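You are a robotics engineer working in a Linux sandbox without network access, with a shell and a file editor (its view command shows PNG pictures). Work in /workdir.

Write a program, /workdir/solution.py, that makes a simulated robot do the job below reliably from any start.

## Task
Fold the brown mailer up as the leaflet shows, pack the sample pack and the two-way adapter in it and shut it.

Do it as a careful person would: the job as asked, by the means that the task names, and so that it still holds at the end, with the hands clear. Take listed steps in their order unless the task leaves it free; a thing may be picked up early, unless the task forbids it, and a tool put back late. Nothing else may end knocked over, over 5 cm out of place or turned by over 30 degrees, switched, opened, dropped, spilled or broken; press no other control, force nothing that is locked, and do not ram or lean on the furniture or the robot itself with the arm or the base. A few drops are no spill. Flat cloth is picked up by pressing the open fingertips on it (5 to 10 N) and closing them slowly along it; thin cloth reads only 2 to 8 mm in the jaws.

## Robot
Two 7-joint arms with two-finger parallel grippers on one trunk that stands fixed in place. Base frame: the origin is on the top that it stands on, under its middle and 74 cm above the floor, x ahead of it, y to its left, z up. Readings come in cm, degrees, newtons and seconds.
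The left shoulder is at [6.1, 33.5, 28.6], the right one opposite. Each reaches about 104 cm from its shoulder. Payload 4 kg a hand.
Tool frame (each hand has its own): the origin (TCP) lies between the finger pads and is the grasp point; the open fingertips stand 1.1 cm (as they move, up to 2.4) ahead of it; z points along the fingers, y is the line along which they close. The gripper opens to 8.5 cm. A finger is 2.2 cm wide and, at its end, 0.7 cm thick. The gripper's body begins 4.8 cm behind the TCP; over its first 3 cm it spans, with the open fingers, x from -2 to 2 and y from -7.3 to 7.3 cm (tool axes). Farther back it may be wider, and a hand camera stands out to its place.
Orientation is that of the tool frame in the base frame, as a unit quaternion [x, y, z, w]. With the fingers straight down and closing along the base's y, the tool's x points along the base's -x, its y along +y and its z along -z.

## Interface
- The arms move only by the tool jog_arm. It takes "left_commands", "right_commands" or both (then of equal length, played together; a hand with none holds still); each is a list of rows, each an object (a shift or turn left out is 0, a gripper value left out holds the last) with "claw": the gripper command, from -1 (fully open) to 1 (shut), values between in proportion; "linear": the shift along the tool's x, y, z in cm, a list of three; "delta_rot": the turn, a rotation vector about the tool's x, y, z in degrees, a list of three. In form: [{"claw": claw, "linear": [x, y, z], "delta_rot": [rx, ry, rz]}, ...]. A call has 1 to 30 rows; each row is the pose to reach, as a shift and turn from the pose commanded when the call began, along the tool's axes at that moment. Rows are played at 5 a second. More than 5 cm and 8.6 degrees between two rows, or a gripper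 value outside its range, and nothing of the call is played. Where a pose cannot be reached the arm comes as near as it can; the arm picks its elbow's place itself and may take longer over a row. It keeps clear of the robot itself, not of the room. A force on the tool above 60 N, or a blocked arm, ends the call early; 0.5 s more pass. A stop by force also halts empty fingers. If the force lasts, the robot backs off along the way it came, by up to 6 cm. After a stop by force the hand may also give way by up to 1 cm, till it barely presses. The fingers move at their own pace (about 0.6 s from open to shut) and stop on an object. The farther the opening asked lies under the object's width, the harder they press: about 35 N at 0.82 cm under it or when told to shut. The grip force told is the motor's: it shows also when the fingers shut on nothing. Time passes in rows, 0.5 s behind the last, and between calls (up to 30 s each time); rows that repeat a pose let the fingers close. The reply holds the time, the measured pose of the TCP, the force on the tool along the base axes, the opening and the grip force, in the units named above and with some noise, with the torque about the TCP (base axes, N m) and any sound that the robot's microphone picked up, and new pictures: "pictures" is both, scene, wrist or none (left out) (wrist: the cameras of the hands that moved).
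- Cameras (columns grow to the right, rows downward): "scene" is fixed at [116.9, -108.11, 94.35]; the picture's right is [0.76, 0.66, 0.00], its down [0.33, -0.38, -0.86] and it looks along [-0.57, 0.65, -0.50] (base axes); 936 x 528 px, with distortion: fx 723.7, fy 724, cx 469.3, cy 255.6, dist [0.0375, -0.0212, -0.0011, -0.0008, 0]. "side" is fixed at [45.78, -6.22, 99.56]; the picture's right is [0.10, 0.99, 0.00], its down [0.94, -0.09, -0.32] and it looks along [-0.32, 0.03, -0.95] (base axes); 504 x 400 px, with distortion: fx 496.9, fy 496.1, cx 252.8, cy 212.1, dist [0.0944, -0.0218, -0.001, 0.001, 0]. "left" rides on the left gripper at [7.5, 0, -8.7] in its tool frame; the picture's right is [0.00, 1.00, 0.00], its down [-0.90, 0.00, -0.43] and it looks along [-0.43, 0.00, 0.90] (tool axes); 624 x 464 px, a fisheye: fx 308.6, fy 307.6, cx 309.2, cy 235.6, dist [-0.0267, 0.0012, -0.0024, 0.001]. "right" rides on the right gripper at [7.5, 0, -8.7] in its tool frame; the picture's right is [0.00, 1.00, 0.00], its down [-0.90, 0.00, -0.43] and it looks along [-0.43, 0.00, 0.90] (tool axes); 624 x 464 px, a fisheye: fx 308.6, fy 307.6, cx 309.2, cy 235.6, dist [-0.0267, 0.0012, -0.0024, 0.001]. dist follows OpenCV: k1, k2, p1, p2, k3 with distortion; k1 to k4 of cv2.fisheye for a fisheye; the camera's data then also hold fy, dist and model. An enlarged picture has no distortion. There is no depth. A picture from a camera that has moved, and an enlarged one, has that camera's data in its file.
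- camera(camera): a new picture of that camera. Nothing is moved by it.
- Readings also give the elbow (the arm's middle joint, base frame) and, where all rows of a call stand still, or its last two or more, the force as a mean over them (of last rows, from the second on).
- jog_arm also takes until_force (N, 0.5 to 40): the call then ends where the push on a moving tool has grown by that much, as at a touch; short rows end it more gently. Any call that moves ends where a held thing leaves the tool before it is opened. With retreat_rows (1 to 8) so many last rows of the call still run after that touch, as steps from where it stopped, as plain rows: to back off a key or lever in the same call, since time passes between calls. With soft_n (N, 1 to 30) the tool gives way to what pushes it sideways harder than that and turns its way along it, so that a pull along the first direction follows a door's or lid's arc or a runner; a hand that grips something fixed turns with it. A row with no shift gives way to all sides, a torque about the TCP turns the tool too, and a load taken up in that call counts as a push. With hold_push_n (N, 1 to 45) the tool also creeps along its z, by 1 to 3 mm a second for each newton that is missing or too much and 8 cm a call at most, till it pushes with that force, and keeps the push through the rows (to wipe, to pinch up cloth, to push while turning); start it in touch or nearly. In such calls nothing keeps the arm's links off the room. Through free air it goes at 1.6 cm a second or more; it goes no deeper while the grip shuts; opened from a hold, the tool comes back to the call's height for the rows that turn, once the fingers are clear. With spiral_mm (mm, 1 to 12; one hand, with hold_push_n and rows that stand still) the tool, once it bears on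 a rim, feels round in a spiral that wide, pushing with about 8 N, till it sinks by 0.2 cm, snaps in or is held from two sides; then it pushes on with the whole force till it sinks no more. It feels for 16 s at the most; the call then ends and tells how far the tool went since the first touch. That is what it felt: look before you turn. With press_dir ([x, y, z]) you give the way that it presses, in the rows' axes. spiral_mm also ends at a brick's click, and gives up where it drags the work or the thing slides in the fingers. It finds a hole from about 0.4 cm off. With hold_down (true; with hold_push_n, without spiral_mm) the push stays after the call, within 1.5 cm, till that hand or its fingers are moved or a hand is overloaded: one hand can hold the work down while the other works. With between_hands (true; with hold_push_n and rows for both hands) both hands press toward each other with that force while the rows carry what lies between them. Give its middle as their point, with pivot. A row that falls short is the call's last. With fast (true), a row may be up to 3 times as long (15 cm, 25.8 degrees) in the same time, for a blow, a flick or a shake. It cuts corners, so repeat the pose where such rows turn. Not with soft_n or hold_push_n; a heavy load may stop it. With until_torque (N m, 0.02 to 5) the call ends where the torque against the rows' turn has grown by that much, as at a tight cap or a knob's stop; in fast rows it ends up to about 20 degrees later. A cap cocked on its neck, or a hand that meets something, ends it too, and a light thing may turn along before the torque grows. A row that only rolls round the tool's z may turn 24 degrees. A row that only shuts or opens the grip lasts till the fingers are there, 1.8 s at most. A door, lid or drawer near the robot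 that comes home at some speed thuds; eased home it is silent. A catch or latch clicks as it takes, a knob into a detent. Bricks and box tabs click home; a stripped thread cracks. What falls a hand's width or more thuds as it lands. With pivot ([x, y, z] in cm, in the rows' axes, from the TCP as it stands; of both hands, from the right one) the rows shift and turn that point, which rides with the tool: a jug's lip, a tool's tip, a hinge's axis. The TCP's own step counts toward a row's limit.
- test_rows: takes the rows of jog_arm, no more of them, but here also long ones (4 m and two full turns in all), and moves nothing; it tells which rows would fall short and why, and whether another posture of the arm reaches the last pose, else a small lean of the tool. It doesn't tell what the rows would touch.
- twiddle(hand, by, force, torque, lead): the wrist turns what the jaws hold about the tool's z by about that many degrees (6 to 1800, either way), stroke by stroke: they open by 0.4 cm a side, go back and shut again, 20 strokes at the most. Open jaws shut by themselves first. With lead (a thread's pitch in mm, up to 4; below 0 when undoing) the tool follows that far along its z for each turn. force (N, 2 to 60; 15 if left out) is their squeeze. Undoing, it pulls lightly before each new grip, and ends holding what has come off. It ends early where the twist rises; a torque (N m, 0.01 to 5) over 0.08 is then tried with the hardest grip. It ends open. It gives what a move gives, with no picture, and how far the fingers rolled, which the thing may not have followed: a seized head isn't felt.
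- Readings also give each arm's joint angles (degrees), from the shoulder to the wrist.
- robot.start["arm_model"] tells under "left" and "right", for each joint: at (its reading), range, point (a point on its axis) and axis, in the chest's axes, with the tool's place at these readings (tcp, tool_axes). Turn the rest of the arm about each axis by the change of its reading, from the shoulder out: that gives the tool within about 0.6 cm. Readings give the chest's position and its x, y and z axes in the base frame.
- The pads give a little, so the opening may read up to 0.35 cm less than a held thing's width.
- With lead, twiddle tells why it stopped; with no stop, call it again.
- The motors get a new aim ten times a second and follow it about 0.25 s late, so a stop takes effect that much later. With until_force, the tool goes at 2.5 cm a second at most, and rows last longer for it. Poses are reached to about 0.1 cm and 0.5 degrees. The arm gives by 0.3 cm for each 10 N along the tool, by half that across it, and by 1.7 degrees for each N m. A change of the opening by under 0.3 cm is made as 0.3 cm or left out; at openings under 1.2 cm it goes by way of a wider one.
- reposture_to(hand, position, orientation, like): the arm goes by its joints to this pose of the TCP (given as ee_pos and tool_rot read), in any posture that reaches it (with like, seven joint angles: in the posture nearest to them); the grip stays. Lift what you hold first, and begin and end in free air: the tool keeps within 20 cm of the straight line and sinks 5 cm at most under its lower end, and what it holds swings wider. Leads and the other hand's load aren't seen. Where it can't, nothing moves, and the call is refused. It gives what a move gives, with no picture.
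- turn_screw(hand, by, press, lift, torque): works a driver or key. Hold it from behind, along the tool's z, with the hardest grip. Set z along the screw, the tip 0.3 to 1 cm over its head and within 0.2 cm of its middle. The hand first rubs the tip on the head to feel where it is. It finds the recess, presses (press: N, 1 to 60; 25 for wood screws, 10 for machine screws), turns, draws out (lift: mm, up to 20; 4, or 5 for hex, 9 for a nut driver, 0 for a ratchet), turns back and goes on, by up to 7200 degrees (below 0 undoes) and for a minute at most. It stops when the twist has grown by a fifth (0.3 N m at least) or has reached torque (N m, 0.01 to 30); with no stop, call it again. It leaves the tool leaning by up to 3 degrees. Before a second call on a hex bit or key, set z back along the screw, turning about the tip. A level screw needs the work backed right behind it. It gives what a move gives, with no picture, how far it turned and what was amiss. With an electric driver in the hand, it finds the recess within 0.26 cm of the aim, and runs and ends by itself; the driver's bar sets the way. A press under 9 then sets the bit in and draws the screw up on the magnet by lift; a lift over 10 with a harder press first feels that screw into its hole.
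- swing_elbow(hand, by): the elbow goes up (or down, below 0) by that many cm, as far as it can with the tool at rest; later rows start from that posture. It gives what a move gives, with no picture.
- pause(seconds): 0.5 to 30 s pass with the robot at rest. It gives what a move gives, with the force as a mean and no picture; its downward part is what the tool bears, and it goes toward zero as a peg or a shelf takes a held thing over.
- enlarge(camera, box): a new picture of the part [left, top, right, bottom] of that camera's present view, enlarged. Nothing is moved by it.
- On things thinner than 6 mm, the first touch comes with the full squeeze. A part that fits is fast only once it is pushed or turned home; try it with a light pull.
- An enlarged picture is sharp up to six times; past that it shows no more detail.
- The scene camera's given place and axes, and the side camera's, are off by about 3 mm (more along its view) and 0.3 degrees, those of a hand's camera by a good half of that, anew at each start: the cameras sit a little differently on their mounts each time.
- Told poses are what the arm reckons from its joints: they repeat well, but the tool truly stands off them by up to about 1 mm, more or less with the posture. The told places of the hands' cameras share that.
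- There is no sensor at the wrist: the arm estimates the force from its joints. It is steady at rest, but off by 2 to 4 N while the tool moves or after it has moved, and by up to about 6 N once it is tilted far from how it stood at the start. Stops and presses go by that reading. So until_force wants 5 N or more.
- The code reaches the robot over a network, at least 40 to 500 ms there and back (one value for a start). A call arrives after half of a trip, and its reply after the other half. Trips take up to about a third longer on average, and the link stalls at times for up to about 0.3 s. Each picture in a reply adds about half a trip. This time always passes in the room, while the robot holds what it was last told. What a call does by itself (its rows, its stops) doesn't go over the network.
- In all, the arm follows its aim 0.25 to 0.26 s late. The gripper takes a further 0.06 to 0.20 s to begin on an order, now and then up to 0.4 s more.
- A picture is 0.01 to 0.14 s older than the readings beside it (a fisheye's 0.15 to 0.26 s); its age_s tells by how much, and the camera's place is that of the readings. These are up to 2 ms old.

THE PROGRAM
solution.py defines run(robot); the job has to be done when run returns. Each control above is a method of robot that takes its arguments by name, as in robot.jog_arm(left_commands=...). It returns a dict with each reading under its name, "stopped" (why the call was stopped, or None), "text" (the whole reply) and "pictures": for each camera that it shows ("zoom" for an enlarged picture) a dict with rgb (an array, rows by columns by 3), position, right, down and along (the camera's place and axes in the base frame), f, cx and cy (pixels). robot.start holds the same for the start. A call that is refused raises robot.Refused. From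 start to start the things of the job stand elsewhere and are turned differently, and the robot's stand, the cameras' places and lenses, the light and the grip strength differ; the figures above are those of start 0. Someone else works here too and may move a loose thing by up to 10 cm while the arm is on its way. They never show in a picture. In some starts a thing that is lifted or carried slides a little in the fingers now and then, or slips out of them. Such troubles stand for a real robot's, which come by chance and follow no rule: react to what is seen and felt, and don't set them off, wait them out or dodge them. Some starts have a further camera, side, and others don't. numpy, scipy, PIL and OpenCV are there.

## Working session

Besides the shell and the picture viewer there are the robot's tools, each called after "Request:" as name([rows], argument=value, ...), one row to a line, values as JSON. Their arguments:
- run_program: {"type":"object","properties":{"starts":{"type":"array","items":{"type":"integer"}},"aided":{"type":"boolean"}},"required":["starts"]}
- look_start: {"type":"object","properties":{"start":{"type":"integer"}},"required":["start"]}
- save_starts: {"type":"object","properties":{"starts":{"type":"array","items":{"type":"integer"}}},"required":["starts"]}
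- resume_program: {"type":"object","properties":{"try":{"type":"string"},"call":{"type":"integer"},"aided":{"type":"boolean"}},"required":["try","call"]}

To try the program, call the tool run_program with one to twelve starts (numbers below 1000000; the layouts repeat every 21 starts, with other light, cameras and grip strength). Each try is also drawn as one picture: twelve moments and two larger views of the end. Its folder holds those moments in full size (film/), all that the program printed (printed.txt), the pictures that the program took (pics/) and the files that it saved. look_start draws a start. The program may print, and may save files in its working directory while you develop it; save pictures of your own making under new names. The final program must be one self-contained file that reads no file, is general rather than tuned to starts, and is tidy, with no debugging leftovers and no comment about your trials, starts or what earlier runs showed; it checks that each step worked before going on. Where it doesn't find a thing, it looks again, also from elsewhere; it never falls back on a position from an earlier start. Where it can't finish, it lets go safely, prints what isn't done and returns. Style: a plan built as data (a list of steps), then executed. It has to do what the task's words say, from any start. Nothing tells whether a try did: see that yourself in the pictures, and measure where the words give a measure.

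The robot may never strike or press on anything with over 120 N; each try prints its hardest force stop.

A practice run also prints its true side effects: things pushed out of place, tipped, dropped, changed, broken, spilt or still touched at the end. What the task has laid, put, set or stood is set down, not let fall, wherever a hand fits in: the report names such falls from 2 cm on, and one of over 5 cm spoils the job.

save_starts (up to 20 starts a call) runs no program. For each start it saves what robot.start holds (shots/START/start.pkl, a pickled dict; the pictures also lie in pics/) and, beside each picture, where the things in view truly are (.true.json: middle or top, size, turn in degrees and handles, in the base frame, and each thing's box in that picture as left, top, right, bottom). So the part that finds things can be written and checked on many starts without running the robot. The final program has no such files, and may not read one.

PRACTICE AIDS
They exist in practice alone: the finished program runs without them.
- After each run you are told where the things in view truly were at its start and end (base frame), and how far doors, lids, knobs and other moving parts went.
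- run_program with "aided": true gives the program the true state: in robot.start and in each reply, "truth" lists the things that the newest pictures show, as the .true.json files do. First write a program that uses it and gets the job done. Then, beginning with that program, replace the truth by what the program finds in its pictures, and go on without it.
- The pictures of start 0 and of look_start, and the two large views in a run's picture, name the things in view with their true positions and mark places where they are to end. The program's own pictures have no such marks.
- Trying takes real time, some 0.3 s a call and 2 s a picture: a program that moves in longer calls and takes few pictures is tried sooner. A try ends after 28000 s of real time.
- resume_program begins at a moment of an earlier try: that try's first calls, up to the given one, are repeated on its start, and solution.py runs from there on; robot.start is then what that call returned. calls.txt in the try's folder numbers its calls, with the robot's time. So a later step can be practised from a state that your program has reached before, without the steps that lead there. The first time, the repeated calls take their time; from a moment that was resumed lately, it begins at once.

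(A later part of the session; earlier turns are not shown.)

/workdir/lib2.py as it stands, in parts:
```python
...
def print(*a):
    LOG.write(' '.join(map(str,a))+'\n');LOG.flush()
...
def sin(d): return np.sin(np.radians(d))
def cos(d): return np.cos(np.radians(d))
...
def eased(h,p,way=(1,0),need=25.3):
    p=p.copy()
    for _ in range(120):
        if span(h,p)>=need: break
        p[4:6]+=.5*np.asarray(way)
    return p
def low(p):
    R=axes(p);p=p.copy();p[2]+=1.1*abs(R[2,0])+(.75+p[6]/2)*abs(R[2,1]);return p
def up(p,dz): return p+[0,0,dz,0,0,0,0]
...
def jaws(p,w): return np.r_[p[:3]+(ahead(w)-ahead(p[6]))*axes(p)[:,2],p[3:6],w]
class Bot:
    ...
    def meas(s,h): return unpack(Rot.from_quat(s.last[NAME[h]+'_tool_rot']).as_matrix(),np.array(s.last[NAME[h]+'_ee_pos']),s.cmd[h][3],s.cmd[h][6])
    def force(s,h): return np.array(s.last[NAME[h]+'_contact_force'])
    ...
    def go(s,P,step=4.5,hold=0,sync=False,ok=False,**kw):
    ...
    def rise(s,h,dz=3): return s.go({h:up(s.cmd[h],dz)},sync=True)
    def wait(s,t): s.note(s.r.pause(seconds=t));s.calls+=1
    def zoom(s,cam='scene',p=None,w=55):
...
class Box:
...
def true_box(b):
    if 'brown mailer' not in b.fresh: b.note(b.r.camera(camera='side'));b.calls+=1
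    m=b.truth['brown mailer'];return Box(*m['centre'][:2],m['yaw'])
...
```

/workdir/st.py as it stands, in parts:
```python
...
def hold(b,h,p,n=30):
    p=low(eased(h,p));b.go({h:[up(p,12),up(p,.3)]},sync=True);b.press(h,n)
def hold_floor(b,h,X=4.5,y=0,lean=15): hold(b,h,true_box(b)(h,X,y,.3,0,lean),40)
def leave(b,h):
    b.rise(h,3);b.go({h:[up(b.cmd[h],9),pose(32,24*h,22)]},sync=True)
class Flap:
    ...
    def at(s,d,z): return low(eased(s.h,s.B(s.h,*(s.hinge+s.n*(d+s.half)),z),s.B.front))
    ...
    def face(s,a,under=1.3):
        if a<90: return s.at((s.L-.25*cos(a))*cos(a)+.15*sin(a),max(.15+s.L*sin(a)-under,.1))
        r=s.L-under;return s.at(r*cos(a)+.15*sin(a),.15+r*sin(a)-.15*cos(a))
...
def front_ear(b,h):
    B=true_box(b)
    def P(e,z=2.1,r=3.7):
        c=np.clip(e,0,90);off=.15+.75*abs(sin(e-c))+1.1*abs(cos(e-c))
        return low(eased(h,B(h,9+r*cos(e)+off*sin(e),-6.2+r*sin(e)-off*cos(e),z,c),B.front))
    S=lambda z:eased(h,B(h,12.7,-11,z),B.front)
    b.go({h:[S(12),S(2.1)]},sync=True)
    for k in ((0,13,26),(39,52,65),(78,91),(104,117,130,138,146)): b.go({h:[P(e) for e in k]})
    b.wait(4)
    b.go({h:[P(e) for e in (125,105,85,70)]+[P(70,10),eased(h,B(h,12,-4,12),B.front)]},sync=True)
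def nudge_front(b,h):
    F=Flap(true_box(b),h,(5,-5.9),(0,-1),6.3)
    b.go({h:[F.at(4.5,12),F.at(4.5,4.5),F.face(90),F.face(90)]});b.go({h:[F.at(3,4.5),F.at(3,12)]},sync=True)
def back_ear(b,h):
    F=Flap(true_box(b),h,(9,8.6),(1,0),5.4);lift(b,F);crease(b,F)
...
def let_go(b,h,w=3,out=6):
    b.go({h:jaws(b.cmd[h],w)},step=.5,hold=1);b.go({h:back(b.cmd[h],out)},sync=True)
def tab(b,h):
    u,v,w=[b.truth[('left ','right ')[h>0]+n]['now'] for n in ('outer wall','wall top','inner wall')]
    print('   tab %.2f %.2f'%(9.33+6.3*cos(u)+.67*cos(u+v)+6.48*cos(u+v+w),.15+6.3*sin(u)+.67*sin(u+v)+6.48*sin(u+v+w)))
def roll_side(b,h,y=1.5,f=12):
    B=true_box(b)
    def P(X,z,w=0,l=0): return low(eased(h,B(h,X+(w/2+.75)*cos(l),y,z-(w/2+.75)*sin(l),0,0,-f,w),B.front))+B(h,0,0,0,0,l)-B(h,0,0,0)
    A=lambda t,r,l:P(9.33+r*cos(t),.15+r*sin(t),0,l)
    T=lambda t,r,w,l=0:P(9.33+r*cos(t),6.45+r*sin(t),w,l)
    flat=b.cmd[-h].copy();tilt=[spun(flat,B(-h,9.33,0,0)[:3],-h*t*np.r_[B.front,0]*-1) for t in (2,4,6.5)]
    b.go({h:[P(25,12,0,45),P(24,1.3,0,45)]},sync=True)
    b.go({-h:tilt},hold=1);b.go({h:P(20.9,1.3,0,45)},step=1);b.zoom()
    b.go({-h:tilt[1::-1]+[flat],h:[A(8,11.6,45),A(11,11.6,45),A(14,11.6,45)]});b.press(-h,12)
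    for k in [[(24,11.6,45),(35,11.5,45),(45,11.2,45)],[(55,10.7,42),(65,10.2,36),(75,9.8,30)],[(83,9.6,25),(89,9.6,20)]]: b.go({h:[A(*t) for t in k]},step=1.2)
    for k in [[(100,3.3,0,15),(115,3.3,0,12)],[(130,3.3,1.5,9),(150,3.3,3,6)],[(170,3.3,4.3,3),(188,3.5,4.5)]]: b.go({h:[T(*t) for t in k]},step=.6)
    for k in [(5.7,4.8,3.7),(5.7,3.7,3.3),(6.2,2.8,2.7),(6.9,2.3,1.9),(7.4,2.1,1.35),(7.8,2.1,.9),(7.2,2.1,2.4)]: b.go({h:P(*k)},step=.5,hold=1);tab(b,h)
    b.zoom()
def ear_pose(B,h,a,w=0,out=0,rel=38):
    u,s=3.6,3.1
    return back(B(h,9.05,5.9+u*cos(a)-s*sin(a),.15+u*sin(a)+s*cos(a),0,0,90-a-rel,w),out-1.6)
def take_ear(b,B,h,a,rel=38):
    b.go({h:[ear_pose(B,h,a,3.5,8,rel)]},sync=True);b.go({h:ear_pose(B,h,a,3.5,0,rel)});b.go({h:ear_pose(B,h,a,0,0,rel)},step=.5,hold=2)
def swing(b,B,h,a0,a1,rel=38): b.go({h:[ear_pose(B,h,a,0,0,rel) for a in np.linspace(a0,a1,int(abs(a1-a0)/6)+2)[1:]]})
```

```bash
cd /workdir && python3 - <<'E'
s=open('st.py').read()
a=s.index('    for k in [[(100,3.3');b=s.index('def ear_pose')
s=s[:a]+'''    for k in [(100,3,0,15),(115,2.8,0,12),(130,2.7,1.5,9),(145,2.7,3,6),(160,2.7,3.6,3),(172,2.8,3.8),(184,2.9,3.8),(196,3,3.4),(208,3.3,3.1)]: b.go({h:T(*k)},step=.6);tab(b,h)
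    for k in [(6.4,3.9,2.7),(6.6,2.8,2.4),(7,2.3,1.9),(7.35,2.1,1.45),(7.6,2.1,1.15),(7.8,2.1,.85),(7.2,2.1,2.4)]: b.go({h:P(*k)},step=.5,hold=1);tab(b,h)
    b.zoom()
'''+s[b:]
s=s.replace("print('   tab %.2f %.2f'%(","print('   tab',u,v,w,'%.2f %.2f'%(").replace('(83,9.6,25),(89,9.6,20)','(83,9.5,25),(89,9.3,20)')
open('st.py','w').write(s)
E
cat > m.py <<'E'
def run(robot):
    b=Bot(robot);b.cmd[1][6]=0;b.cmd[-1][6]=0
    B=Box(35,0.1,90);swing(b,B,1,87,93);b.rise(-1,3);b.go({-1:[up(b.cmd[-1],10)]},sync=True);b.zoom();roll_side(b,-1)
E
cat lib2.py st.py m.py > solution.py
```

```text
(no output)
```

Request:
resume_program(try="025_start13", call=71, aided=true)

```text
start 13: the program ran to its end; ended at 197 s after 34 calls; force stops 0; side effects: mailer right back ear is still touched; mailer left inner is still touched; picture: runs/026_start13/film.png
truly, at the start (base frame, cm): brown mailer middle [23.5, -3.8, 0.2], turned 87.0 degrees; sample pack middle [0.7, -21.6, 1.0], turned -39.0 degrees; brown mailer inside top [23.1, -3.8, 0.3], turned 87.0 degrees; two-way adapter middle [13.0, 21.1, 1.0], turned 81.0 degrees; brown mailer right front ear middle [32.9, 7.3, 0.2], turned to -0.0 degrees (shut 90.0, open 0.0); brown mailer left front ear middle [31.8, -15.9, 0.2], turned to -0.0 degrees (shut 90.0, open 0.0); brown mailer right inner wall middle [24.4, 15.6, 0.2], turned to 0.0 degrees (shut 90.0, open 0.0); brown mailer right wall top middle [24.3, 12.1, 0.2], turned to 0.0 degrees (shut 90.0, open 0.0); brown mailer right outer wall middle [24.1, 8.7, 0.2], turned to -0.0 degrees (shut 90.0, open 0.0); brown mailer front wall middle [32.5, -4.3, 0.2], turned to 0.0 degrees (shut 90.0, open 0.0); brown mailer left inner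 wall middle [22.5, -23.2, 0.2], turned to 0.0 degrees (shut 90.0, open 0.0); brown mailer left wall top middle [22.7, -19.8, 0.2], turned to 0.0 degrees (shut 90.0, open 0.0); brown mailer left outer wall middle [22.8, -16.3, 0.2], turned to -0.0 degrees (shut 90.0, open 0.0); brown mailer right back ear middle [15.1, 8.2, 0.2], turned to 0.0 degrees (shut 90.0, open 0.0); brown mailer back wall middle [14.4, -3.4, 0.2], turned to -0.0 degrees (shut 90.0, open 0.0); brown mailer left back ear middle [14.0, -15.0, 0.2], turned to 0.0 degrees (shut 90.0, open 0.0)
truly, at the end (base frame, cm): brown mailer middle [35.3, 0.2, 0.2], turned 91.0 degrees; sample pack middle [0.7, -21.6, 1.0], turned -39.0 degrees; brown mailer inside top [34.9, 0.2, 0.3], turned 91.0 degrees; two-way adapter middle [13.0, 21.1, 1.0], turned 81.0 degrees; brown mailer right back ear middle [31.9, 9.1, 3.2], turned to 90.7 degrees (shut 90.0, open 0.0); brown mailer left inner wall middle [35.3, -8.0, 3.7], turned to 102.4 degrees (shut 90.0, open 0.0); brown mailer left outer wall middle [35.4, -9.2, 3.3], turned to 89.3 degrees (shut 90.0, open 0.0); brown mailer left wall top middle [35.4, -8.9, 6.6], turned to 67.8 degrees (shut 90.0, open 0.0); brown mailer left back ear middle [32.1, -8.9, 3.2], turned to 89.5 degrees (shut 90.0, open 0.0); brown mailer left front ear middle [39.0, -8.8, 3.5], turned to 89.4 degrees (shut 90.0, open 0.0); brown mailer right outer wall middle [35.1, 12.7, 0.2], turned to 0.8 degrees (shut 90.0, open 0.0); brown mailer right front ear middle [38.9, 9.5, 3.5], turned to 83.0 degrees (shut 90.0, open 0.0); brown mailer right wall top middle [35.1, 16.2, 0.2], turned to -0.0 degrees (shut 90.0, open 0.0); brown mailer right lid wing middle [29.3, 10.6, 12.3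], turned to 0.0 degrees (shut 90.0, open 0.0); brown mailer left lid wing middle [29.6, -10.4, 12.3], turned to 0.2 degrees (shut 90.0, open 0.0); brown mailer back wall middle [29.4, 0.1, 3.3], turned to 90.4 degrees (shut 90.0, open 0.0)
truly, parts that move: brown mailer right front ear turns from 90 (shut) to 0 (open) degrees: -0 at the start, -0 to 83.1 on the way, 83 at the end; brown mailer left front ear turns from 90 (shut) to 0 (open) degrees: -0 at the start, -0 to 94.7 on the way, 89.4 at the end; brown mailer right inner wall turns from 90 (shut) to 0 (open) degrees: 0 at the start, 0 to 0 on the way, -0 at the end; brown mailer right wall top turns from 90 (shut) to 0 (open) degrees: 0 at the start, 0 to 0 on the way, -0 at the end; brown mailer right outer wall turns from 90 (shut) to 0 (open) degrees: -0 at the start, -0 to 5.9 on the way, 0.8 at the end; brown mailer front wall turns from 90 (shut) to 0 (open) degrees: 0 at the start, 0 to 82.6 on the way, 82.3 at the end; brown mailer left inner wall turns from 90 (shut) to 0 (open) degrees: 0 at the start, 0 to 104.7 on the way, 102.4 at the end; brown mailer left wall top turns from 90 (shut) to 0 (open) degrees: 0 at the start, 0 to 76 on the way, 67.8 at the end
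```

```bash
cd /workdir && cat runs/026*/log.txt
```

```text
#1 t160 swing L e(-0.0 -0.0 0.1) F(-2 1 7) w0.3 bw=90 b@[35.1, 0.2, 0.2] 90/0 fw=82 lbe=85 lfe=79 rbe=90 rfe=83 s@[0.7, -21.6, 1.0] -39/0 t@[13.0, 21.1, 1.0] 81/0
  Z#5 bw=90 fw=82 lfe=79 rbe=90 rfe=83
#8 t167 roll_side L e(-0.0 -0.0 0.1) F(-2 -1 7) w0.3 b@[35.1, 0.2, 1.1] 90/6 row=6
  Z#10 bw=90 fw=82 rbe=90 rfe=83 row=6
#12 t170 roll_side L e(-0.0 -0.0 0.1) F(-1 2 9) w0.3 b@[35.2, 0.2, 0.2] 90/0 liw=7 low=14 lwt=8 row=1
#13 t171 press L e(-0.0 -0.0 0.1) F(-0 3 11) w0.3 
#14 t173 roll_side low=41
#15 t175 roll_side lbe=88 lfe=85 liw=5 low=73 lwt=6
#16 t176 roll_side lfe=89 low=88
#17 t177 roll_side lbe=90 low=90
   tab 90.4 6.6 5.2 7.83 13.45
#18 t178 roll_side liw=11 lwt=14
   tab 90.4 14.1 11.4 6.29 12.93
#19 t180 roll_side lwt=25
   tab 90.4 24.6 12.7 5.04 12.18
#20 t180 roll_side R e(0.1 0.0 0.2) F(-1 -2 4) w3.0 lfe=91 lwt=34
   tab 90.4 34.5 11.9 4.18 11.44
#21 t182 roll_side lwt=51
   tab 90.4 51.2 11.9 2.96 9.76
#22 t183 roll_side R e(0.1 0.1 0.3) F(-0 -1 5) w3.6 lfe=94 lwt=64
   tab 90.4 64.1 11.9 2.38 8.26
#23 t184 roll_side R e(0.1 0.2 0.3) F(-1 0 8) w3.7 liw=21 lwt=71
   tab 90.1 70.7 20.8 2.21 6.49
#24 t185 roll_side R e(0.1 0.2 0.3) F(-3 -0 8) w3.7 lfe=92 liw=33 low=88 lwt=76
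   tab 88.1 76.0 33.4 2.71 4.68
#25 t186 roll_side R e(0.0 0.4 0.4) F(-4 2 9) w3.6 lfe=89 liw=50
   tab 87.4 74.9 50.3 3.52 3.16
#26 t188 roll_side R e(0.0 0.2 0.5) F(-4 -1 13) w3.2 liw=94 lwt=72
   tab 89.0 72.4 93.5 7.12 0.41
#27 t189 roll_side liw=88 stopped in row 4 (right hand): the held thing left the tool; the commanded pose is now the measured one
   tab 88.7 71.5 88.0 6.44 0.66
#28 t190 roll_side liw=96
   tab 89.1 73.5 95.6 7.46 0.31
#29 t192 roll_side R e(0.0 0.0 0.2) F(-0 -4 5) w1.5 liw=99
   tab 89.3 73.5 98.8 7.82 0.24
#30 t192 roll_side R e(0.0 0.1 0.2) F(-0 -3 6) w1.4 liw=102
   tab 89.4 72.0 101.5 7.96 0.23
#31 t194 roll_side R e(0.0 0.1 0.2) F(-1 -3 6) w1.3 liw=105 lwt=70
   tab 89.6 70.4 104.7 8.15 0.23
#32 t196 roll_side liw=103 lwt=68
   tab 89.3 67.8 102.6 7.63 0.33
  Z#33 bw=90 lbe=90 lfe=89 liw=102 low=89 lwt=68 rbe=91 rfe=83
```

```bash
cd /workdir && cat > m.py <<'E'
def run(robot):
    b=Bot(robot);b.cmd[1][6]=0;b.cmd[-1][6]=.85;b.cmd[-1]=b.meas(-1);true_box(b);h=-1
    p=b.cmd[h].copy()
    for w in (.5,0,0,1.3,2.4):
        r=b.go({h:jaws(p,w)},step=.5,hold=3);tab(b,h);print(r['right_grasp_force'])
    b.zoom(p=[35,-9,3],w=25)
E
cat lib2.py st.py m.py > solution.py
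```

```text
(no output)
```

Request:
resume_program(try="026_start13", call=102, aided=true)

```text
start 13: the program ran to its end; ended at 203 s after 8 calls; force stops 0; side effects: mailer right back ear is still touched; mailer left inner is still touched; picture: runs/027_start13/film.png
truly, at the start (base frame, cm): brown mailer middle [23.5, -3.8, 0.2], turned 87.0 degrees; sample pack middle [0.7, -21.6, 1.0], turned -39.0 degrees; brown mailer inside top [23.1, -3.8, 0.3], turned 87.0 degrees; two-way adapter middle [13.0, 21.1, 1.0], turned 81.0 degrees; brown mailer right front ear middle [32.9, 7.3, 0.2], turned to -0.0 degrees (shut 90.0, open 0.0); brown mailer left front ear middle [31.8, -15.9, 0.2], turned to -0.0 degrees (shut 90.0, open 0.0); brown mailer right inner wall middle [24.4, 15.6, 0.2], turned to 0.0 degrees (shut 90.0, open 0.0); brown mailer right wall top middle [24.3, 12.1, 0.2], turned to 0.0 degrees (shut 90.0, open 0.0); brown mailer right outer wall middle [24.1, 8.7, 0.2], turned to -0.0 degrees (shut 90.0, open 0.0); brown mailer front wall middle [32.5, -4.3, 0.2], turned to 0.0 degrees (shut 90.0, open 0.0); brown mailer left inner wall middle [22.5, -23.2, 0.2], turned to 0.0 degrees (shut 90.0, open 0.0); brown mailer left wall top middle [22.7, -19.8, 0.2], turned to 0.0 degrees (shut 90.0, open 0.0); brown mailer left outer wall middle [22.8, -16.3, 0.2], turned to -0.0 degrees (shut 90.0, open 0.0); brown mailer right back ear middle [15.1, 8.2, 0.2], turned to 0.0 degrees (shut 90.0, open 0.0); brown mailer back wall middle [14.4, -3.4, 0.2], turned to -0.0 degrees (shut 90.0, open 0.0); brown mailer left back ear middle [14.0, -15.0, 0.2], turned to 0.0 degrees (shut 90.0, open 0.0)
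truly, at the end (base frame, cm): brown mailer middle [35.3, 0.2, 0.2], turned 91.0 degrees; sample pack middle [0.7, -21.6, 1.0], turned -39.0 degrees; brown mailer inside top [34.9, 0.2, 0.3], turned 91.0 degrees; two-way adapter middle [13.0, 21.1, 1.0], turned 81.0 degrees; brown mailer right back ear middle [31.9, 9.1, 3.1], turned to 90.7 degrees (shut 90.0, open 0.0); brown mailer left inner wall middle [35.4, -8.0, 3.7], turned to 102.0 degrees (shut 90.0, open 0.0); brown mailer left outer wall middle [35.4, -9.2, 3.3], turned to 89.2 degrees (shut 90.0, open 0.0); brown mailer left wall top middle [35.4, -8.9, 6.6], turned to 66.9 degrees (shut 90.0, open 0.0); brown mailer left back ear middle [32.1, -8.9, 3.2], turned to 89.5 degrees (shut 90.0, open 0.0); brown mailer left front ear middle [39.0, -8.8, 3.5], turned to 89.4 degrees (shut 90.0, open 0.0); brown mailer right outer wall middle [35.1, 12.7, 0.2], turned to 0.8 degrees (shut 90.0, open 0.0); brown mailer right front ear middle [38.9, 9.5, 3.5], turned to 83.0 degrees (shut 90.0, open 0.0); brown mailer right wall top middle [35.1, 16.2, 0.2], turned to -0.0 degrees (shut 90.0, open 0.0); brown mailer left lid wing middle [29.6, -10.4, 12.3], turned to 0.2 degrees (shut 90.0, open 0.0); brown mailer right lid wing middle [29.3, 10.7, 12.3], turned to 0.0 degrees (shut 90.0, open 0.0); brown mailer back wall middle [29.4, 0.1, 3.3], turned to 90.4 degrees (shut 90.0, open 0.0)
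truly, parts that move: brown mailer right front ear turns from 90 (shut) to 0 (open) degrees: -0 at the start, -0 to 83 on the way, 83 at the end; brown mailer left front ear turns from 90 (shut) to 0 (open) degrees: -0 at the start, -0 to 94.7 on the way, 89.4 at the end; brown mailer right inner wall turns from 90 (shut) to 0 (open) degrees: 0 at the start, 0 to 0 on the way, -0 at the end; brown mailer right wall top turns from 90 (shut) to 0 (open) degrees: 0 at the start, 0 to 0 on the way, -0 at the end; brown mailer right outer wall turns from 90 (shut) to 0 (open) degrees: -0 at the start, -0 to 5.9 on the way, 0.8 at the end; brown mailer front wall turns from 90 (shut) to 0 (open) degrees: 0 at the start, 0 to 82.4 on the way, 82.3 at the end; brown mailer left inner wall turns from 90 (shut) to 0 (open) degrees: 0 at the start, 0 to 110.8 on the way, 102 at the end; brown mailer left wall top turns from 90 (shut) to 0 (open) degrees: 0 at the start, 0 to 76 on the way, 66.9 at the end
```

```bash
cd /workdir && cat runs/027*/log.txt
```

```text
#1 t196 run R e(0.0 -0.2 0.0) F(-0 -4 4) w1.0 bw=90 b@[35.3, 0.2, 0.2] 91/0 lbe=90 lfe=90 liw=110 low=90 lwt=70 rbe=91 rfe=83 s@[0.7, -21.6, 1.0] -39/0 t@[13.0, 21.1, 1.0] 81/0
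   tab 90.1 69.5 110.5 8.70 0.20
10.8
#2 t197 run R e(0.0 -0.2 0.0) F(0 -4 4) w1.0 
   tab 90.0 69.3 110.8 8.71 0.21
21.2
#3 t198 run R e(0.0 -0.2 0.0) F(-0 -4 4) w1.0 
   tab 90.0 69.3 110.8 8.71 0.21
21.7
#4 t200 run liw=108
   tab 89.8 68.3 108.0 8.29 0.23
1.1
#5 t202 run liw=102 lwt=67
   tab 89.2 66.9 102.0 7.47 0.38
0.8
  Z#7 bw=90 lbe=90 lfe=89 liw=102 low=89 lwt=67 rbe=91 rfe=83
```

```bash
cd /workdir
cat > m.py <<'E'
def run(robot):
    b=Bot(robot);b.cmd[1][6]=0;b.cmd[-1][6]=0
    F=Flap(true_box(b),1,(3.5,-5.9),(0,-1),6.3);h=1
    b.go({h:[F.at(4.5,12),F.at(4.5,4.5)]},sync=True)
    for peak,t in ((149,12),(158,4),(158,12),(166,10),(166,25)):
        b.go({h:[F.face(a) for a in (70,80,90,100,110,120,128,135,142,peak)]});b.wait(t);print(peak,t,'peak',b.truth['front wall']['now'],b.force(h))
        b.go({h:[F.face(a) for a in (135,125,105,95,90,85,80,70)]},hold=5);print('   rest',b.truth['front wall']['now'])
    b.wait(20);print('   rest',b.truth['front wall']['now'])
E
cat lib2.py st.py m.py > solution.py
```

```text
(no output)
```

Request:
resume_program(try="014_start13", call=21, aided=true)

```text
start 13: the program ran to its end; ended at 169 s after 17 calls; force stops 0; side effects: mailer is still touched; picture: runs/028_start13/film.png
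truly, at the start (base frame, cm): brown mailer middle [23.5, -3.8, 0.2], turned 87.0 degrees; sample pack middle [0.7, -21.6, 1.0], turned -39.0 degrees; brown mailer inside top [23.1, -3.8, 0.3], turned 87.0 degrees; two-way adapter middle [13.0, 21.1, 1.0], turned 81.0 degrees; brown mailer right front ear middle [32.9, 7.3, 0.2], turned to -0.0 degrees (shut 90.0, open 0.0); brown mailer left front ear middle [31.8, -15.9, 0.2], turned to -0.0 degrees (shut 90.0, open 0.0); brown mailer right inner wall middle [24.4, 15.6, 0.2], turned to 0.0 degrees (shut 90.0, open 0.0); brown mailer right wall top middle [24.3, 12.1, 0.2], turned to 0.0 degrees (shut 90.0, open 0.0); brown mailer right outer wall middle [24.1, 8.7, 0.2], turned to -0.0 degrees (shut 90.0, open 0.0); brown mailer front wall middle [32.5, -4.3, 0.2], turned to 0.0 degrees (shut 90.0, open 0.0); brown mailer left inner wall middle [22.5, -23.2, 0.2], turned to 0.0 degrees (shut 90.0, open 0.0); brown mailer left wall top middle [22.7, -19.8, 0.2], turned to 0.0 degrees (shut 90.0, open 0.0); brown mailer left outer wall middle [22.8, -16.3, 0.2], turned to -0.0 degrees (shut 90.0, open 0.0); brown mailer right back ear middle [15.1, 8.2, 0.2], turned to 0.0 degrees (shut 90.0, open 0.0); brown mailer back wall middle [14.4, -3.4, 0.2], turned to -0.0 degrees (shut 90.0, open 0.0); brown mailer left back ear middle [14.0, -15.0, 0.2], turned to 0.0 degrees (shut 90.0, open 0.0)
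truly, at the end (base frame, cm): brown mailer middle [35.0, 0.2, 0.2], turned 90.0 degrees; sample pack middle [0.7, -21.6, 1.0], turned -39.0 degrees; brown mailer inside top [34.6, 0.2, 0.3], turned 90.0 degrees; two-way adapter middle [13.0, 21.1, 1.0], turned 81.0 degrees; brown mailer front wall middle [40.6, 0.2, 3.3], turned to 94.8 degrees (shut 90.0, open 0.0); brown mailer left outer wall middle [35.1, -12.3, 0.2], turned to 0.2 degrees (shut 90.0, open 0.0); brown mailer right front ear middle [42.2, 11.3, 3.3], turned to -39.3 degrees (shut 90.0, open 0.0); brown mailer back wall middle [25.9, 0.2, 0.2], turned to 0.0 degrees (shut 90.0, open 0.0); brown mailer left front ear middle [42.4, -10.8, 3.3], turned to -39.3 degrees (shut 90.0, open 0.0); brown mailer left back ear middle [26.1, -11.5, 0.2], turned to 0.2 degrees (shut 90.0, open 0.0); brown mailer left wall top middle [35.1, -15.8, 0.2], turned to -0.0 degrees (shut 90.0, open 0.0); brown mailer left inner wall middle [35.1, -19.2, 0.2], turned to -0.0 degrees (shut 90.0, open 0.0); brown mailer right outer wall middle [34.9, 12.7, 0.2], turned to 0.0 degrees (shut 90.0, open 0.0); brown mailer right wall top middle [34.9, 16.2, 0.2], turned to -0.0 degrees (shut 90.0, open 0.0); brown mailer lid middle [17.0, 0.1, 0.2], turned to -0.0 degrees (shut 90.0, open 0.0); brown mailer left lid wing middle [17.0, -10.4, 0.2], turned to 0.2 degrees (shut 90.0, open 0.0)
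truly, parts that move: brown mailer right front ear turns from 90 (shut) to 0 (open) degrees: -0 at the start, -69.5 to -0 on the way, -39.3 at the end; brown mailer left front ear turns from 90 (shut) to 0 (open) degrees: -0 at the start, -69.5 to -0 on the way, -39.3 at the end; brown mailer right inner wall turns from 90 (shut) to 0 (open) degrees: 0 at the start, 0 to 0 on the way, -0 at the end; brown mailer right wall top turns from 90 (shut) to 0 (open) degrees: 0 at the start, 0 to 0 on the way, -0 at the end; brown mailer right outer wall turns from 90 (shut) to 0 (open) degrees: -0 at the start, -0 to -0 on the way, 0 at the end; brown mailer front wall turns from 90 (shut) to 0 (open) degrees: 0 at the start, 0 to 158.3 on the way, 94.8 at the end; brown mailer left inner wall turns from 90 (shut) to 0 (open) degrees: 0 at the start, 0 to 0 on the way, -0 at the end; brown mailer left wall top turns from 90 (shut) to 0 (open) degrees: 0 at the start, 0 to 0 on the way, -0 at the end
```

```bash
cd /workdir && cat runs/028*/log.txt
```

```text
#1 t53 run b@[34.9, 0.1, 0.2] 90/0 fw=82 lfe=-6 rfe=-6 s@[0.7, -21.6, 1.0] -39/0 t@[13.0, 21.1, 1.0] 81/0
#2 t56 run L e(0.3 0.1 0.4) F(6 2 8) w0.0 fw=142 lfe=-16 rfe=-16
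149 12 peak 143.7 [5.7 2.  8.4]
#4 t72 run fw=86 lfe=-8 rfe=-8
   rest 85.6
#5 t74 run L e(0.5 0.0 0.8) F(6 5 18) w0.0 fw=146 lfe=-23 rfe=-23
158 4 peak 151.7 [ 6.1  4.6 17.7]
#7 t82 run fw=89 lfe=-21 rfe=-21
   rest 89.4
#8 t85 run L e(0.4 0.0 0.7) F(4 2 12) w0.0 fw=149 lfe=-34 rfe=-34
158 12 peak 153.4 [ 4.2  1.9 11.8]
#10 t101 run fw=92 lfe=-29 rfe=-29
   rest 91.7
#11 t103 run L e(0.4 0.0 0.9) F(4 3 17) w0.0 fw=154 lfe=-50 rfe=-50
166 10 peak 158.3 [ 3.7  3.4 17.2]
#13 t117 run fw=95 lfe=-39 rfe=-39
   rest 94.7
#14 t120 run L e(0.3 0.0 0.6) F(4 2 13) w0.0 fw=158 lfe=-68 rfe=-68
166 25 peak 158.3 [ 3.8  2.5 12.8]
#16 t148 run fw=95 lfe=-39 rfe=-39
   rest 94.8
   rest 94.8
```

```bash
cd /workdir
python3 - <<'E'
s=open('st.py').read()
s=s.replace("F.face(90),F.face(90)]","F.face(87.5),F.face(87.5),F.face(87.5)]")
s=s.replace("S=lambda z:eased(h,B(h,12.7,-11,z),B.front)","S=lambda z:eased(h,B(h,12.2,-11.5,z),B.front)").replace("((0,13,26),","((-26,-13,0,13,26),")
s=s.replace("[(6.4,3.9,2.7),(6.6,2.8,2.4),(7,2.3,1.9),(7.35,2.1,1.45),(7.6,2.1,1.15),(7.8,2.1,.85),(7.2,2.1,2.4)]","[(6.1,3.9,3),(6.3,2.8,2.7),(6.9,2.3,2),(7.35,2.1,1.45),(7.8,2.1,.85),(8.25,2.1,0)]")
s=s.replace("for k in [(100,3,0,15),(115,2.8,0,12),(130,2.7,1.5,9),(145,2.7,3,6),(160,2.7,3.6,3),(172,2.8,3.8),(184,2.9,3.8),(196,3,3.4),(208,3.3,3.1)]: b.go({h:T(*k)},step=.6);tab(b,h)",
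"b.go({h:[T(*k) for k in [(100,3,0,15),(115,2.8,0,12),(130,2.7,1.5,9),(145,2.7,3,6),(160,2.8,3.6,3)]]},step=.6)\n    for k in [(172,3,3.8),(184,3.2,3.9),(196,3.4,3.7),(208,3.7,3.4)]: b.go({h:T(*k)},step=.6);tab(b,h)")
s+='''def raise_back(b,h):
    B=true_box(b);take_ear(b,B,-h,0,75);swing(b,B,-h,0,52,75);b.rise(h,3);b.go({h:[up(b.cmd[h],10)]},sync=True)
    take_ear(b,B,h,51);let_go(b,-h,3,8);hold(b,-h,B(-h,3,0,.3,0,8,0),25);swing(b,B,h,51,91);b.rise(-h,3);b.go({-h:[up(b.cmd[-h],10)]},sync=True)
'''
open('st.py','w').write(s)
E
cat > m.py <<'E'
def run(robot):
    b=Bot(robot);b.cmd[1][6]=0;b.cmd[-1][6]=0
    F=Flap(true_box(b),1,(3.5,-5.9),(0,-1),6.3);b.go({1:[F.at(4.5,12),F.at(4.5,4.5)]},sync=True)
    b.go({1:[F.face(a) for a in (70,80,90,100,110,120,128,135,142,157)]});b.wait(5);b.go({1:[F.face(a) for a in (135,125,105,90,75)]+[up(F.face(65),5)]},sync=True)
    front_ear(b,1);back_ear(b,1);b.go({1:up(b.cmd[1],6)});leave(b,-1);hold_floor(b,1,3.5,2,10)
    front_ear(b,-1);nudge_front(b,-1);back_ear(b,-1);b.go({-1:up(b.cmd[-1],6)})
    raise_back(b,1);b.zoom();roll_side(b,-1)
E
cat lib2.py st.py m.py > solution.py
```

```text
(no output)
```

Request:
resume_program(try="014_start13", call=21, aided=true)

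```text
start 13: the program ran to its end; ended at 205 s after 82 calls; force stops 0; side effects: mailer right back ear is still touched; mailer left side is still touched; mailer left inner is still touched; picture: runs/029_start13/film.png
truly, at the start (base frame, cm): brown mailer middle [23.5, -3.8, 0.2], turned 87.0 degrees; sample pack middle [0.7, -21.6, 1.0], turned -39.0 degrees; brown mailer inside top [23.1, -3.8, 0.3], turned 87.0 degrees; two-way adapter middle [13.0, 21.1, 1.0], turned 81.0 degrees; brown mailer right front ear middle [32.9, 7.3, 0.2], turned to -0.0 degrees (shut 90.0, open 0.0); brown mailer left front ear middle [31.8, -15.9, 0.2], turned to -0.0 degrees (shut 90.0, open 0.0); brown mailer right inner wall middle [24.4, 15.6, 0.2], turned to 0.0 degrees (shut 90.0, open 0.0); brown mailer right wall top middle [24.3, 12.1, 0.2], turned to 0.0 degrees (shut 90.0, open 0.0); brown mailer right outer wall middle [24.1, 8.7, 0.2], turned to -0.0 degrees (shut 90.0, open 0.0); brown mailer front wall middle [32.5, -4.3, 0.2], turned to 0.0 degrees (shut 90.0, open 0.0); brown mailer left inner wall middle [22.5, -23.2, 0.2], turned to 0.0 degrees (shut 90.0, open 0.0); brown mailer left wall top middle [22.7, -19.8, 0.2], turned to 0.0 degrees (shut 90.0, open 0.0); brown mailer left outer wall middle [22.8, -16.3, 0.2], turned to -0.0 degrees (shut 90.0, open 0.0); brown mailer right back ear middle [15.1, 8.2, 0.2], turned to 0.0 degrees (shut 90.0, open 0.0); brown mailer back wall middle [14.4, -3.4, 0.2], turned to -0.0 degrees (shut 90.0, open 0.0); brown mailer left back ear middle [14.0, -15.0, 0.2], turned to 0.0 degrees (shut 90.0, open 0.0)
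truly, at the end (base frame, cm): brown mailer middle [35.1, 0.2, 0.2], turned 90.0 degrees; sample pack middle [0.7, -21.6, 1.0], turned -39.0 degrees; brown mailer inside top [34.7, 0.2, 0.3], turned 90.0 degrees; two-way adapter middle [13.0, 21.1, 1.0], turned 81.0 degrees; brown mailer right back ear middle [31.7, 9.2, 3.3], turned to 90.1 degrees (shut 90.0, open 0.0); brown mailer left wall top middle [35.1, -8.9, 6.4], turned to 95.7 degrees (shut 90.0, open 0.0); brown mailer left inner wall middle [35.1, -7.6, 3.5], turned to 66.1 degrees (shut 90.0, open 0.0); brown mailer left outer wall middle [35.1, -9.2, 3.3], turned to 89.1 degrees (shut 90.0, open 0.0); brown mailer left back ear middle [31.7, -8.8, 3.3], turned to 89.4 degrees (shut 90.0, open 0.0); brown mailer left front ear middle [38.6, -8.8, 3.3], turned to 89.4 degrees (shut 90.0, open 0.0); brown mailer right front ear middle [38.6, 9.4, 3.3], turned to 84.0 degrees (shut 90.0, open 0.0); brown mailer right outer wall middle [35.2, 12.7, 0.2], turned to 0.8 degrees (shut 90.0, open 0.0); brown mailer right wall top middle [35.2, 16.2, 0.2], turned to 0.0 degrees (shut 90.0, open 0.0); brown mailer right lid wing middle [28.5, 10.7, 12.2], turned to 0.0 degrees (shut 90.0, open 0.0); brown mailer left lid wing middle [28.5, -10.4, 12.2], turned to 0.2 degrees (shut 90.0, open 0.0); brown mailer back wall middle [29.1, 0.2, 3.3], turned to 86.6 degrees (shut 90.0, open 0.0)
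truly, parts that move: brown mailer right front ear turns from 90 (shut) to 0 (open) degrees: -0 at the start, -41 to 146.2 on the way, 84 at the end; brown mailer left front ear turns from 90 (shut) to 0 (open) degrees: -0 at the start, -41 to 147.5 on the way, 89.4 at the end; brown mailer right inner wall turns from 90 (shut) to 0 (open) degrees: 0 at the start, 0 to 0 on the way, -0 at the end; brown mailer right wall top turns from 90 (shut) to 0 (open) degrees: 0 at the start, 0 to 0 on the way, 0 at the end; brown mailer right outer wall turns from 90 (shut) to 0 (open) degrees: -0 at the start, -0 to 6.1 on the way, 0.8 at the end; brown mailer front wall turns from 90 (shut) to 0 (open) degrees: 0 at the start, 0 to 150.2 on the way, 88 at the end; brown mailer left inner wall turns from 90 (shut) to 0 (open) degrees: 0 at the start, 0 to 66.1 on the way, 66.1 at the end; brown mailer left wall top turns from 90 (shut) to 0 (open) degrees: 0 at the start, 0 to 99.7 on the way, 95.7 at the end
```

```bash
cd /workdir && cat runs/029*/log.txt | grep -v -E 'lift|crease'
```

```text
#1 t53 run b@[34.9, 0.1, 0.2] 90/0 fw=82 lfe=-6 rfe=-6 s@[0.7, -21.6, 1.0] -39/0 t@[13.0, 21.1, 1.0] 81/0
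#2 t56 run L e(0.5 0.0 0.8) F(7 4 15) w0.0 fw=145 lfe=-21 rfe=-21
#4 t64 run fw=88 lfe=-18 rfe=-18
#6 t68 front_ear fw=91 rfe=20
#7 t70 front_ear rfe=62
#8 t71 front_ear rfe=90
#9 t73 front_ear fw=82 rfe=146
#11 t81 front_ear fw=80 rfe=84
#25 t112 front_ear fw=90 lfe=20
#26 t114 front_ear lfe=61
#27 t115 front_ear lfe=89
#28 t117 front_ear fw=82 lfe=148
#30 t125 front_ear fw=80 lfe=85
#31 t128 nudge_front fw=88
#43 t156 take_ear R e(0.0 0.0 0.0) F(-1 -1 -1) w0.3 lbe=90
#44 t159 swing R e(-0.1 0.0 0.1) F(-3 0 4) w0.3 bw=50
#49 t165 take_ear L e(0.1 -0.1 -0.0) F(1 -2 -1) w0.3 rbe=90
#50 t167 let_go lbe=84
#54 t174 swing L e(-0.1 0.0 0.1) F(-4 0 4) w0.3 bw=86
  Z#58 bw=86 fw=88 lbe=84 rbe=90 rfe=84
#61 t180 roll_side L e(0.0 0.0 0.1) F(-0 -1 4) w0.3 b@[35.1, 0.2, 1.1] 90/6 row=6
  Z#63 bw=86 fw=88 rbe=90 rfe=84 row=6
#65 t183 roll_side L e(-0.0 0.1 0.1) F(-1 2 7) w0.3 b@[35.1, 0.2, 0.2] 90/1 liw=7 low=13 lwt=8 row=1
#66 t184 press L e(0.0 0.1 0.1) F(0 2 14) w0.3 
#67 t186 roll_side low=40
#68 t188 roll_side lbe=87 lfe=87 liw=5 low=72 lwt=6
#69 t189 roll_side lbe=89 lfe=89 low=87
#70 t192 roll_side R e(0.2 0.1 0.2) F(-2 -2 4) w3.7 liw=12 low=90 lwt=52
#71 t193 roll_side lwt=69
   tab 90.4 69.1 11.0 2.27 7.75
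#72 t195 roll_side liw=10 lwt=83
   tab 90.4 83.3 9.5 2.15 6.16
#73 t196 roll_side R e(0.2 0.0 0.2) F(-1 -1 3) w3.9 lwt=99
   tab 90.4 98.6 9.3 2.47 4.31
#74 t197 roll_side R e(0.1 0.2 0.3) F(-3 1 7) w3.7 liw=26
   tab 90.4 99.7 25.8 3.38 2.53
#75 t198 roll_side R e(0.3 0.2 0.2) F(-0 2 5) w3.3 liw=52
   tab 90.3 99.1 51.8 5.51 0.66
#76 t199 roll_side liw=56
   tab 89.7 98.6 56.1 5.90 0.51
#77 t201 roll_side R e(0.1 0.2 0.3) F(-4 4 9) w2.2 liw=62
   tab 89.6 98.4 61.8 6.47 0.28
#78 t202 roll_side R e(0.1 0.3 0.5) F(-4 6 13) w2.2 liw=65 lwt=97
   tab 89.1 96.9 64.6 6.61 0.27
#79 t204 roll_side R e(0.1 0.5 0.5) F(-3 8 12) w2.2 
   tab 89.1 96.2 65.5 6.63 0.27
#80 t205 roll_side R e(0.1 0.5 0.6) F(-4 8 14) w2.1 
   tab 89.1 95.8 66.0 6.64 0.27
  Z#81 bw=87 lbe=89 lfe=89 liw=66 low=89 lwt=96 rbe=90 rfe=84
```

```bash
cd /workdir
cat > m.py <<'E'
def run(robot):
    b=Bot(robot);b.cmd[1][6]=0;b.cmd[-1][6]=3.4;b.cmd[-1]=b.meas(-1);B=true_box(b);h=-1;y=1.5;f=12
    def P(X,z,w=0,l=0): return low(eased(h,B(h,X+(w/2+.75)*cos(l),y,z-(w/2+.75)*sin(l),0,0,-f,w),B.front))
    for k in [(5.3,3.4,3.6),(5.2,1.9,3.6),(5.9,2.0,2.8),(6.5,2.2,2),(7.1,2.4,1.4),(7.7,2.5,.8),(8.2,2.5,0),(8.2,2.2,0),(7.6,2.2,1.3),(7,2.2,2.6)]: b.go({h:P(*k)},step=.5,hold=1);tab(b,h)
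    b.zoom()
E
cat lib2.py st.py m.py > solution.py
```

```text
(no output)
```

Request:
resume_program(try="029_start13", call=95, aided=true)

```text
start 13: the program ran to its end; ended at 211 s after 13 calls; force stops 0; side effects: mailer right back ear is still touched; picture: runs/030_start13/film.png
truly, at the start (base frame, cm): brown mailer middle [23.5, -3.8, 0.2], turned 87.0 degrees; sample pack middle [0.7, -21.6, 1.0], turned -39.0 degrees; brown mailer inside top [23.1, -3.8, 0.3], turned 87.0 degrees; two-way adapter middle [13.0, 21.1, 1.0], turned 81.0 degrees; brown mailer right front ear middle [32.9, 7.3, 0.2], turned to -0.0 degrees (shut 90.0, open 0.0); brown mailer left front ear middle [31.8, -15.9, 0.2], turned to -0.0 degrees (shut 90.0, open 0.0); brown mailer right inner wall middle [24.4, 15.6, 0.2], turned to 0.0 degrees (shut 90.0, open 0.0); brown mailer right wall top middle [24.3, 12.1, 0.2], turned to 0.0 degrees (shut 90.0, open 0.0); brown mailer right outer wall middle [24.1, 8.7, 0.2], turned to -0.0 degrees (shut 90.0, open 0.0); brown mailer front wall middle [32.5, -4.3, 0.2], turned to 0.0 degrees (shut 90.0, open 0.0); brown mailer left inner wall middle [22.5, -23.2, 0.2], turned to 0.0 degrees (shut 90.0, open 0.0); brown mailer left wall top middle [22.7, -19.8, 0.2], turned to 0.0 degrees (shut 90.0, open 0.0); brown mailer left outer wall middle [22.8, -16.3, 0.2], turned to -0.0 degrees (shut 90.0, open 0.0); brown mailer right back ear middle [15.1, 8.2, 0.2], turned to 0.0 degrees (shut 90.0, open 0.0); brown mailer back wall middle [14.4, -3.4, 0.2], turned to -0.0 degrees (shut 90.0, open 0.0); brown mailer left back ear middle [14.0, -15.0, 0.2], turned to 0.0 degrees (shut 90.0, open 0.0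)
truly, at the end (base frame, cm): brown mailer middle [35.1, 0.0, 0.2], turned 89.0 degrees; sample pack middle [0.7, -21.6, 1.0], turned -39.0 degrees; brown mailer inside top [34.7, 0.0, 0.3], turned 89.0 degrees; two-way adapter middle [13.0, 21.1, 1.0], turned 81.0 degrees; brown mailer left inner wall middle [35.0, -8.7, 3.6], turned to 100.8 degrees (shut 90.0, open 0.0); brown mailer left outer wall middle [35.0, -9.4, 3.4], turned to 89.6 degrees (shut 90.0, open 0.0); brown mailer right back ear middle [31.7, 9.0, 3.3], turned to 89.2 degrees (shut 90.0, open 0.0); brown mailer left wall top middle [35.0, -9.0, 6.6], turned to 78.4 degrees (shut 90.0, open 0.0); brown mailer left back ear middle [31.5, -9.0, 3.4], turned to 89.5 degrees (shut 90.0, open 0.0); brown mailer left front ear middle [38.4, -9.1, 3.4], turned to 89.5 degrees (shut 90.0, open 0.0); brown mailer right front ear middle [38.6, 9.2, 3.3], turned to 84.0 degrees (shut 90.0, open 0.0); brown mailer right outer wall middle [35.2, 12.5, 0.2], turned to 0.8 degrees (shut 90.0, open 0.0); brown mailer right wall top middle [35.3, 15.9, 0.2], turned to 0.0 degrees (shut 90.0, open 0.0); brown mailer right lid wing middle [28.6, 10.6, 12.2], turned to 0.0 degrees (shut 90.0, open 0.0); brown mailer left lid wing middle [28.3, -10.5, 12.3], turned to 0.2 degrees (shut 90.0, open 0.0); brown mailer back wall middle [29.0, 0.0, 3.3], turned to 86.5 degrees (shut 90.0, open 0.0)
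truly, parts that move: brown mailer right front ear turns from 90 (shut) to 0 (open) degrees: -0 at the start, -41 to 146.2 on the way, 84 at the end; brown mailer left front ear turns from 90 (shut) to 0 (open) degrees: -0 at the start, -41 to 147.5 on the way, 89.5 at the end; brown mailer right inner wall turns from 90 (shut) to 0 (open) degrees: 0 at the start, 0 to 0 on the way, -0 at the end; brown mailer right wall top turns from 90 (shut) to 0 (open) degrees: 0 at the start, 0 to 0 on the way, 0 at the end; brown mailer right outer wall turns from 90 (shut) to 0 (open) degrees: -0 at the start, -0 to 6.1 on the way, 0.8 at the end; brown mailer front wall turns from 90 (shut) to 0 (open) degrees: 0 at the start, 0 to 150.2 on the way, 88 at the end; brown mailer left inner wall turns from 90 (shut) to 0 (open) degrees: 0 at the start, 0 to 109.6 on the way, 100.8 at the end; brown mailer left wall top turns from 90 (shut) to 0 (open) degrees: 0 at the start, 0 to 99.7 on the way, 78.4 at the end
```

```bash
cd /workdir && cat runs/030*/log.txt
```

```text
#1 t198 run bw=87 b@[35.2, 0.2, 0.2] 90/0 lbe=90 lfe=90 liw=54 low=90 lwt=99 rbe=90 rfe=84 s@[0.7, -21.6, 1.0] -39/0 t@[13.0, 21.1, 1.0] 81/0
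   tab 90.1 98.8 53.8 5.69 0.59
#2 t200 run liw=55
   tab 88.9 98.0 55.4 5.77 0.63
#3 t201 run liw=62
   tab 89.1 97.9 62.5 6.49 0.30
#4 t202 run R e(-0.1 -0.1 -0.4) F(-2 3 1) w2.4 liw=70 lwt=93
   tab 89.1 93.0 69.8 6.75 0.27
#5 t204 run R e(-0.1 -0.1 -0.4) F(-1 3 0) w2.0 liw=86 lwt=82
   tab 89.0 81.5 86.3 7.30 0.25
#6 t206 run R e(-0.1 -0.2 -0.4) F(-1 2 -0) w1.4 liw=104 lwt=71
   tab 89.5 70.9 103.9 8.11 0.23
#7 t207 run R e(-0.0 -0.3 -0.4) F(0 2 -0) w0.9 liw=110
   tab 89.9 70.5 109.6 8.71 0.19
#8 t208 run R e(-0.0 -0.3 -0.3) F(0 2 2) w0.9 
   tab 90.0 70.9 109.2 8.71 0.19
#9 t209 run liw=101 lwt=78
   tab 89.7 77.8 101.4 8.58 0.12
   tab 89.6 78.3 100.9 8.58 0.11
  Z#12 bw=86 lbe=90 lfe=90 liw=101 low=90 lwt=78 rbe=89 rfe=84
```

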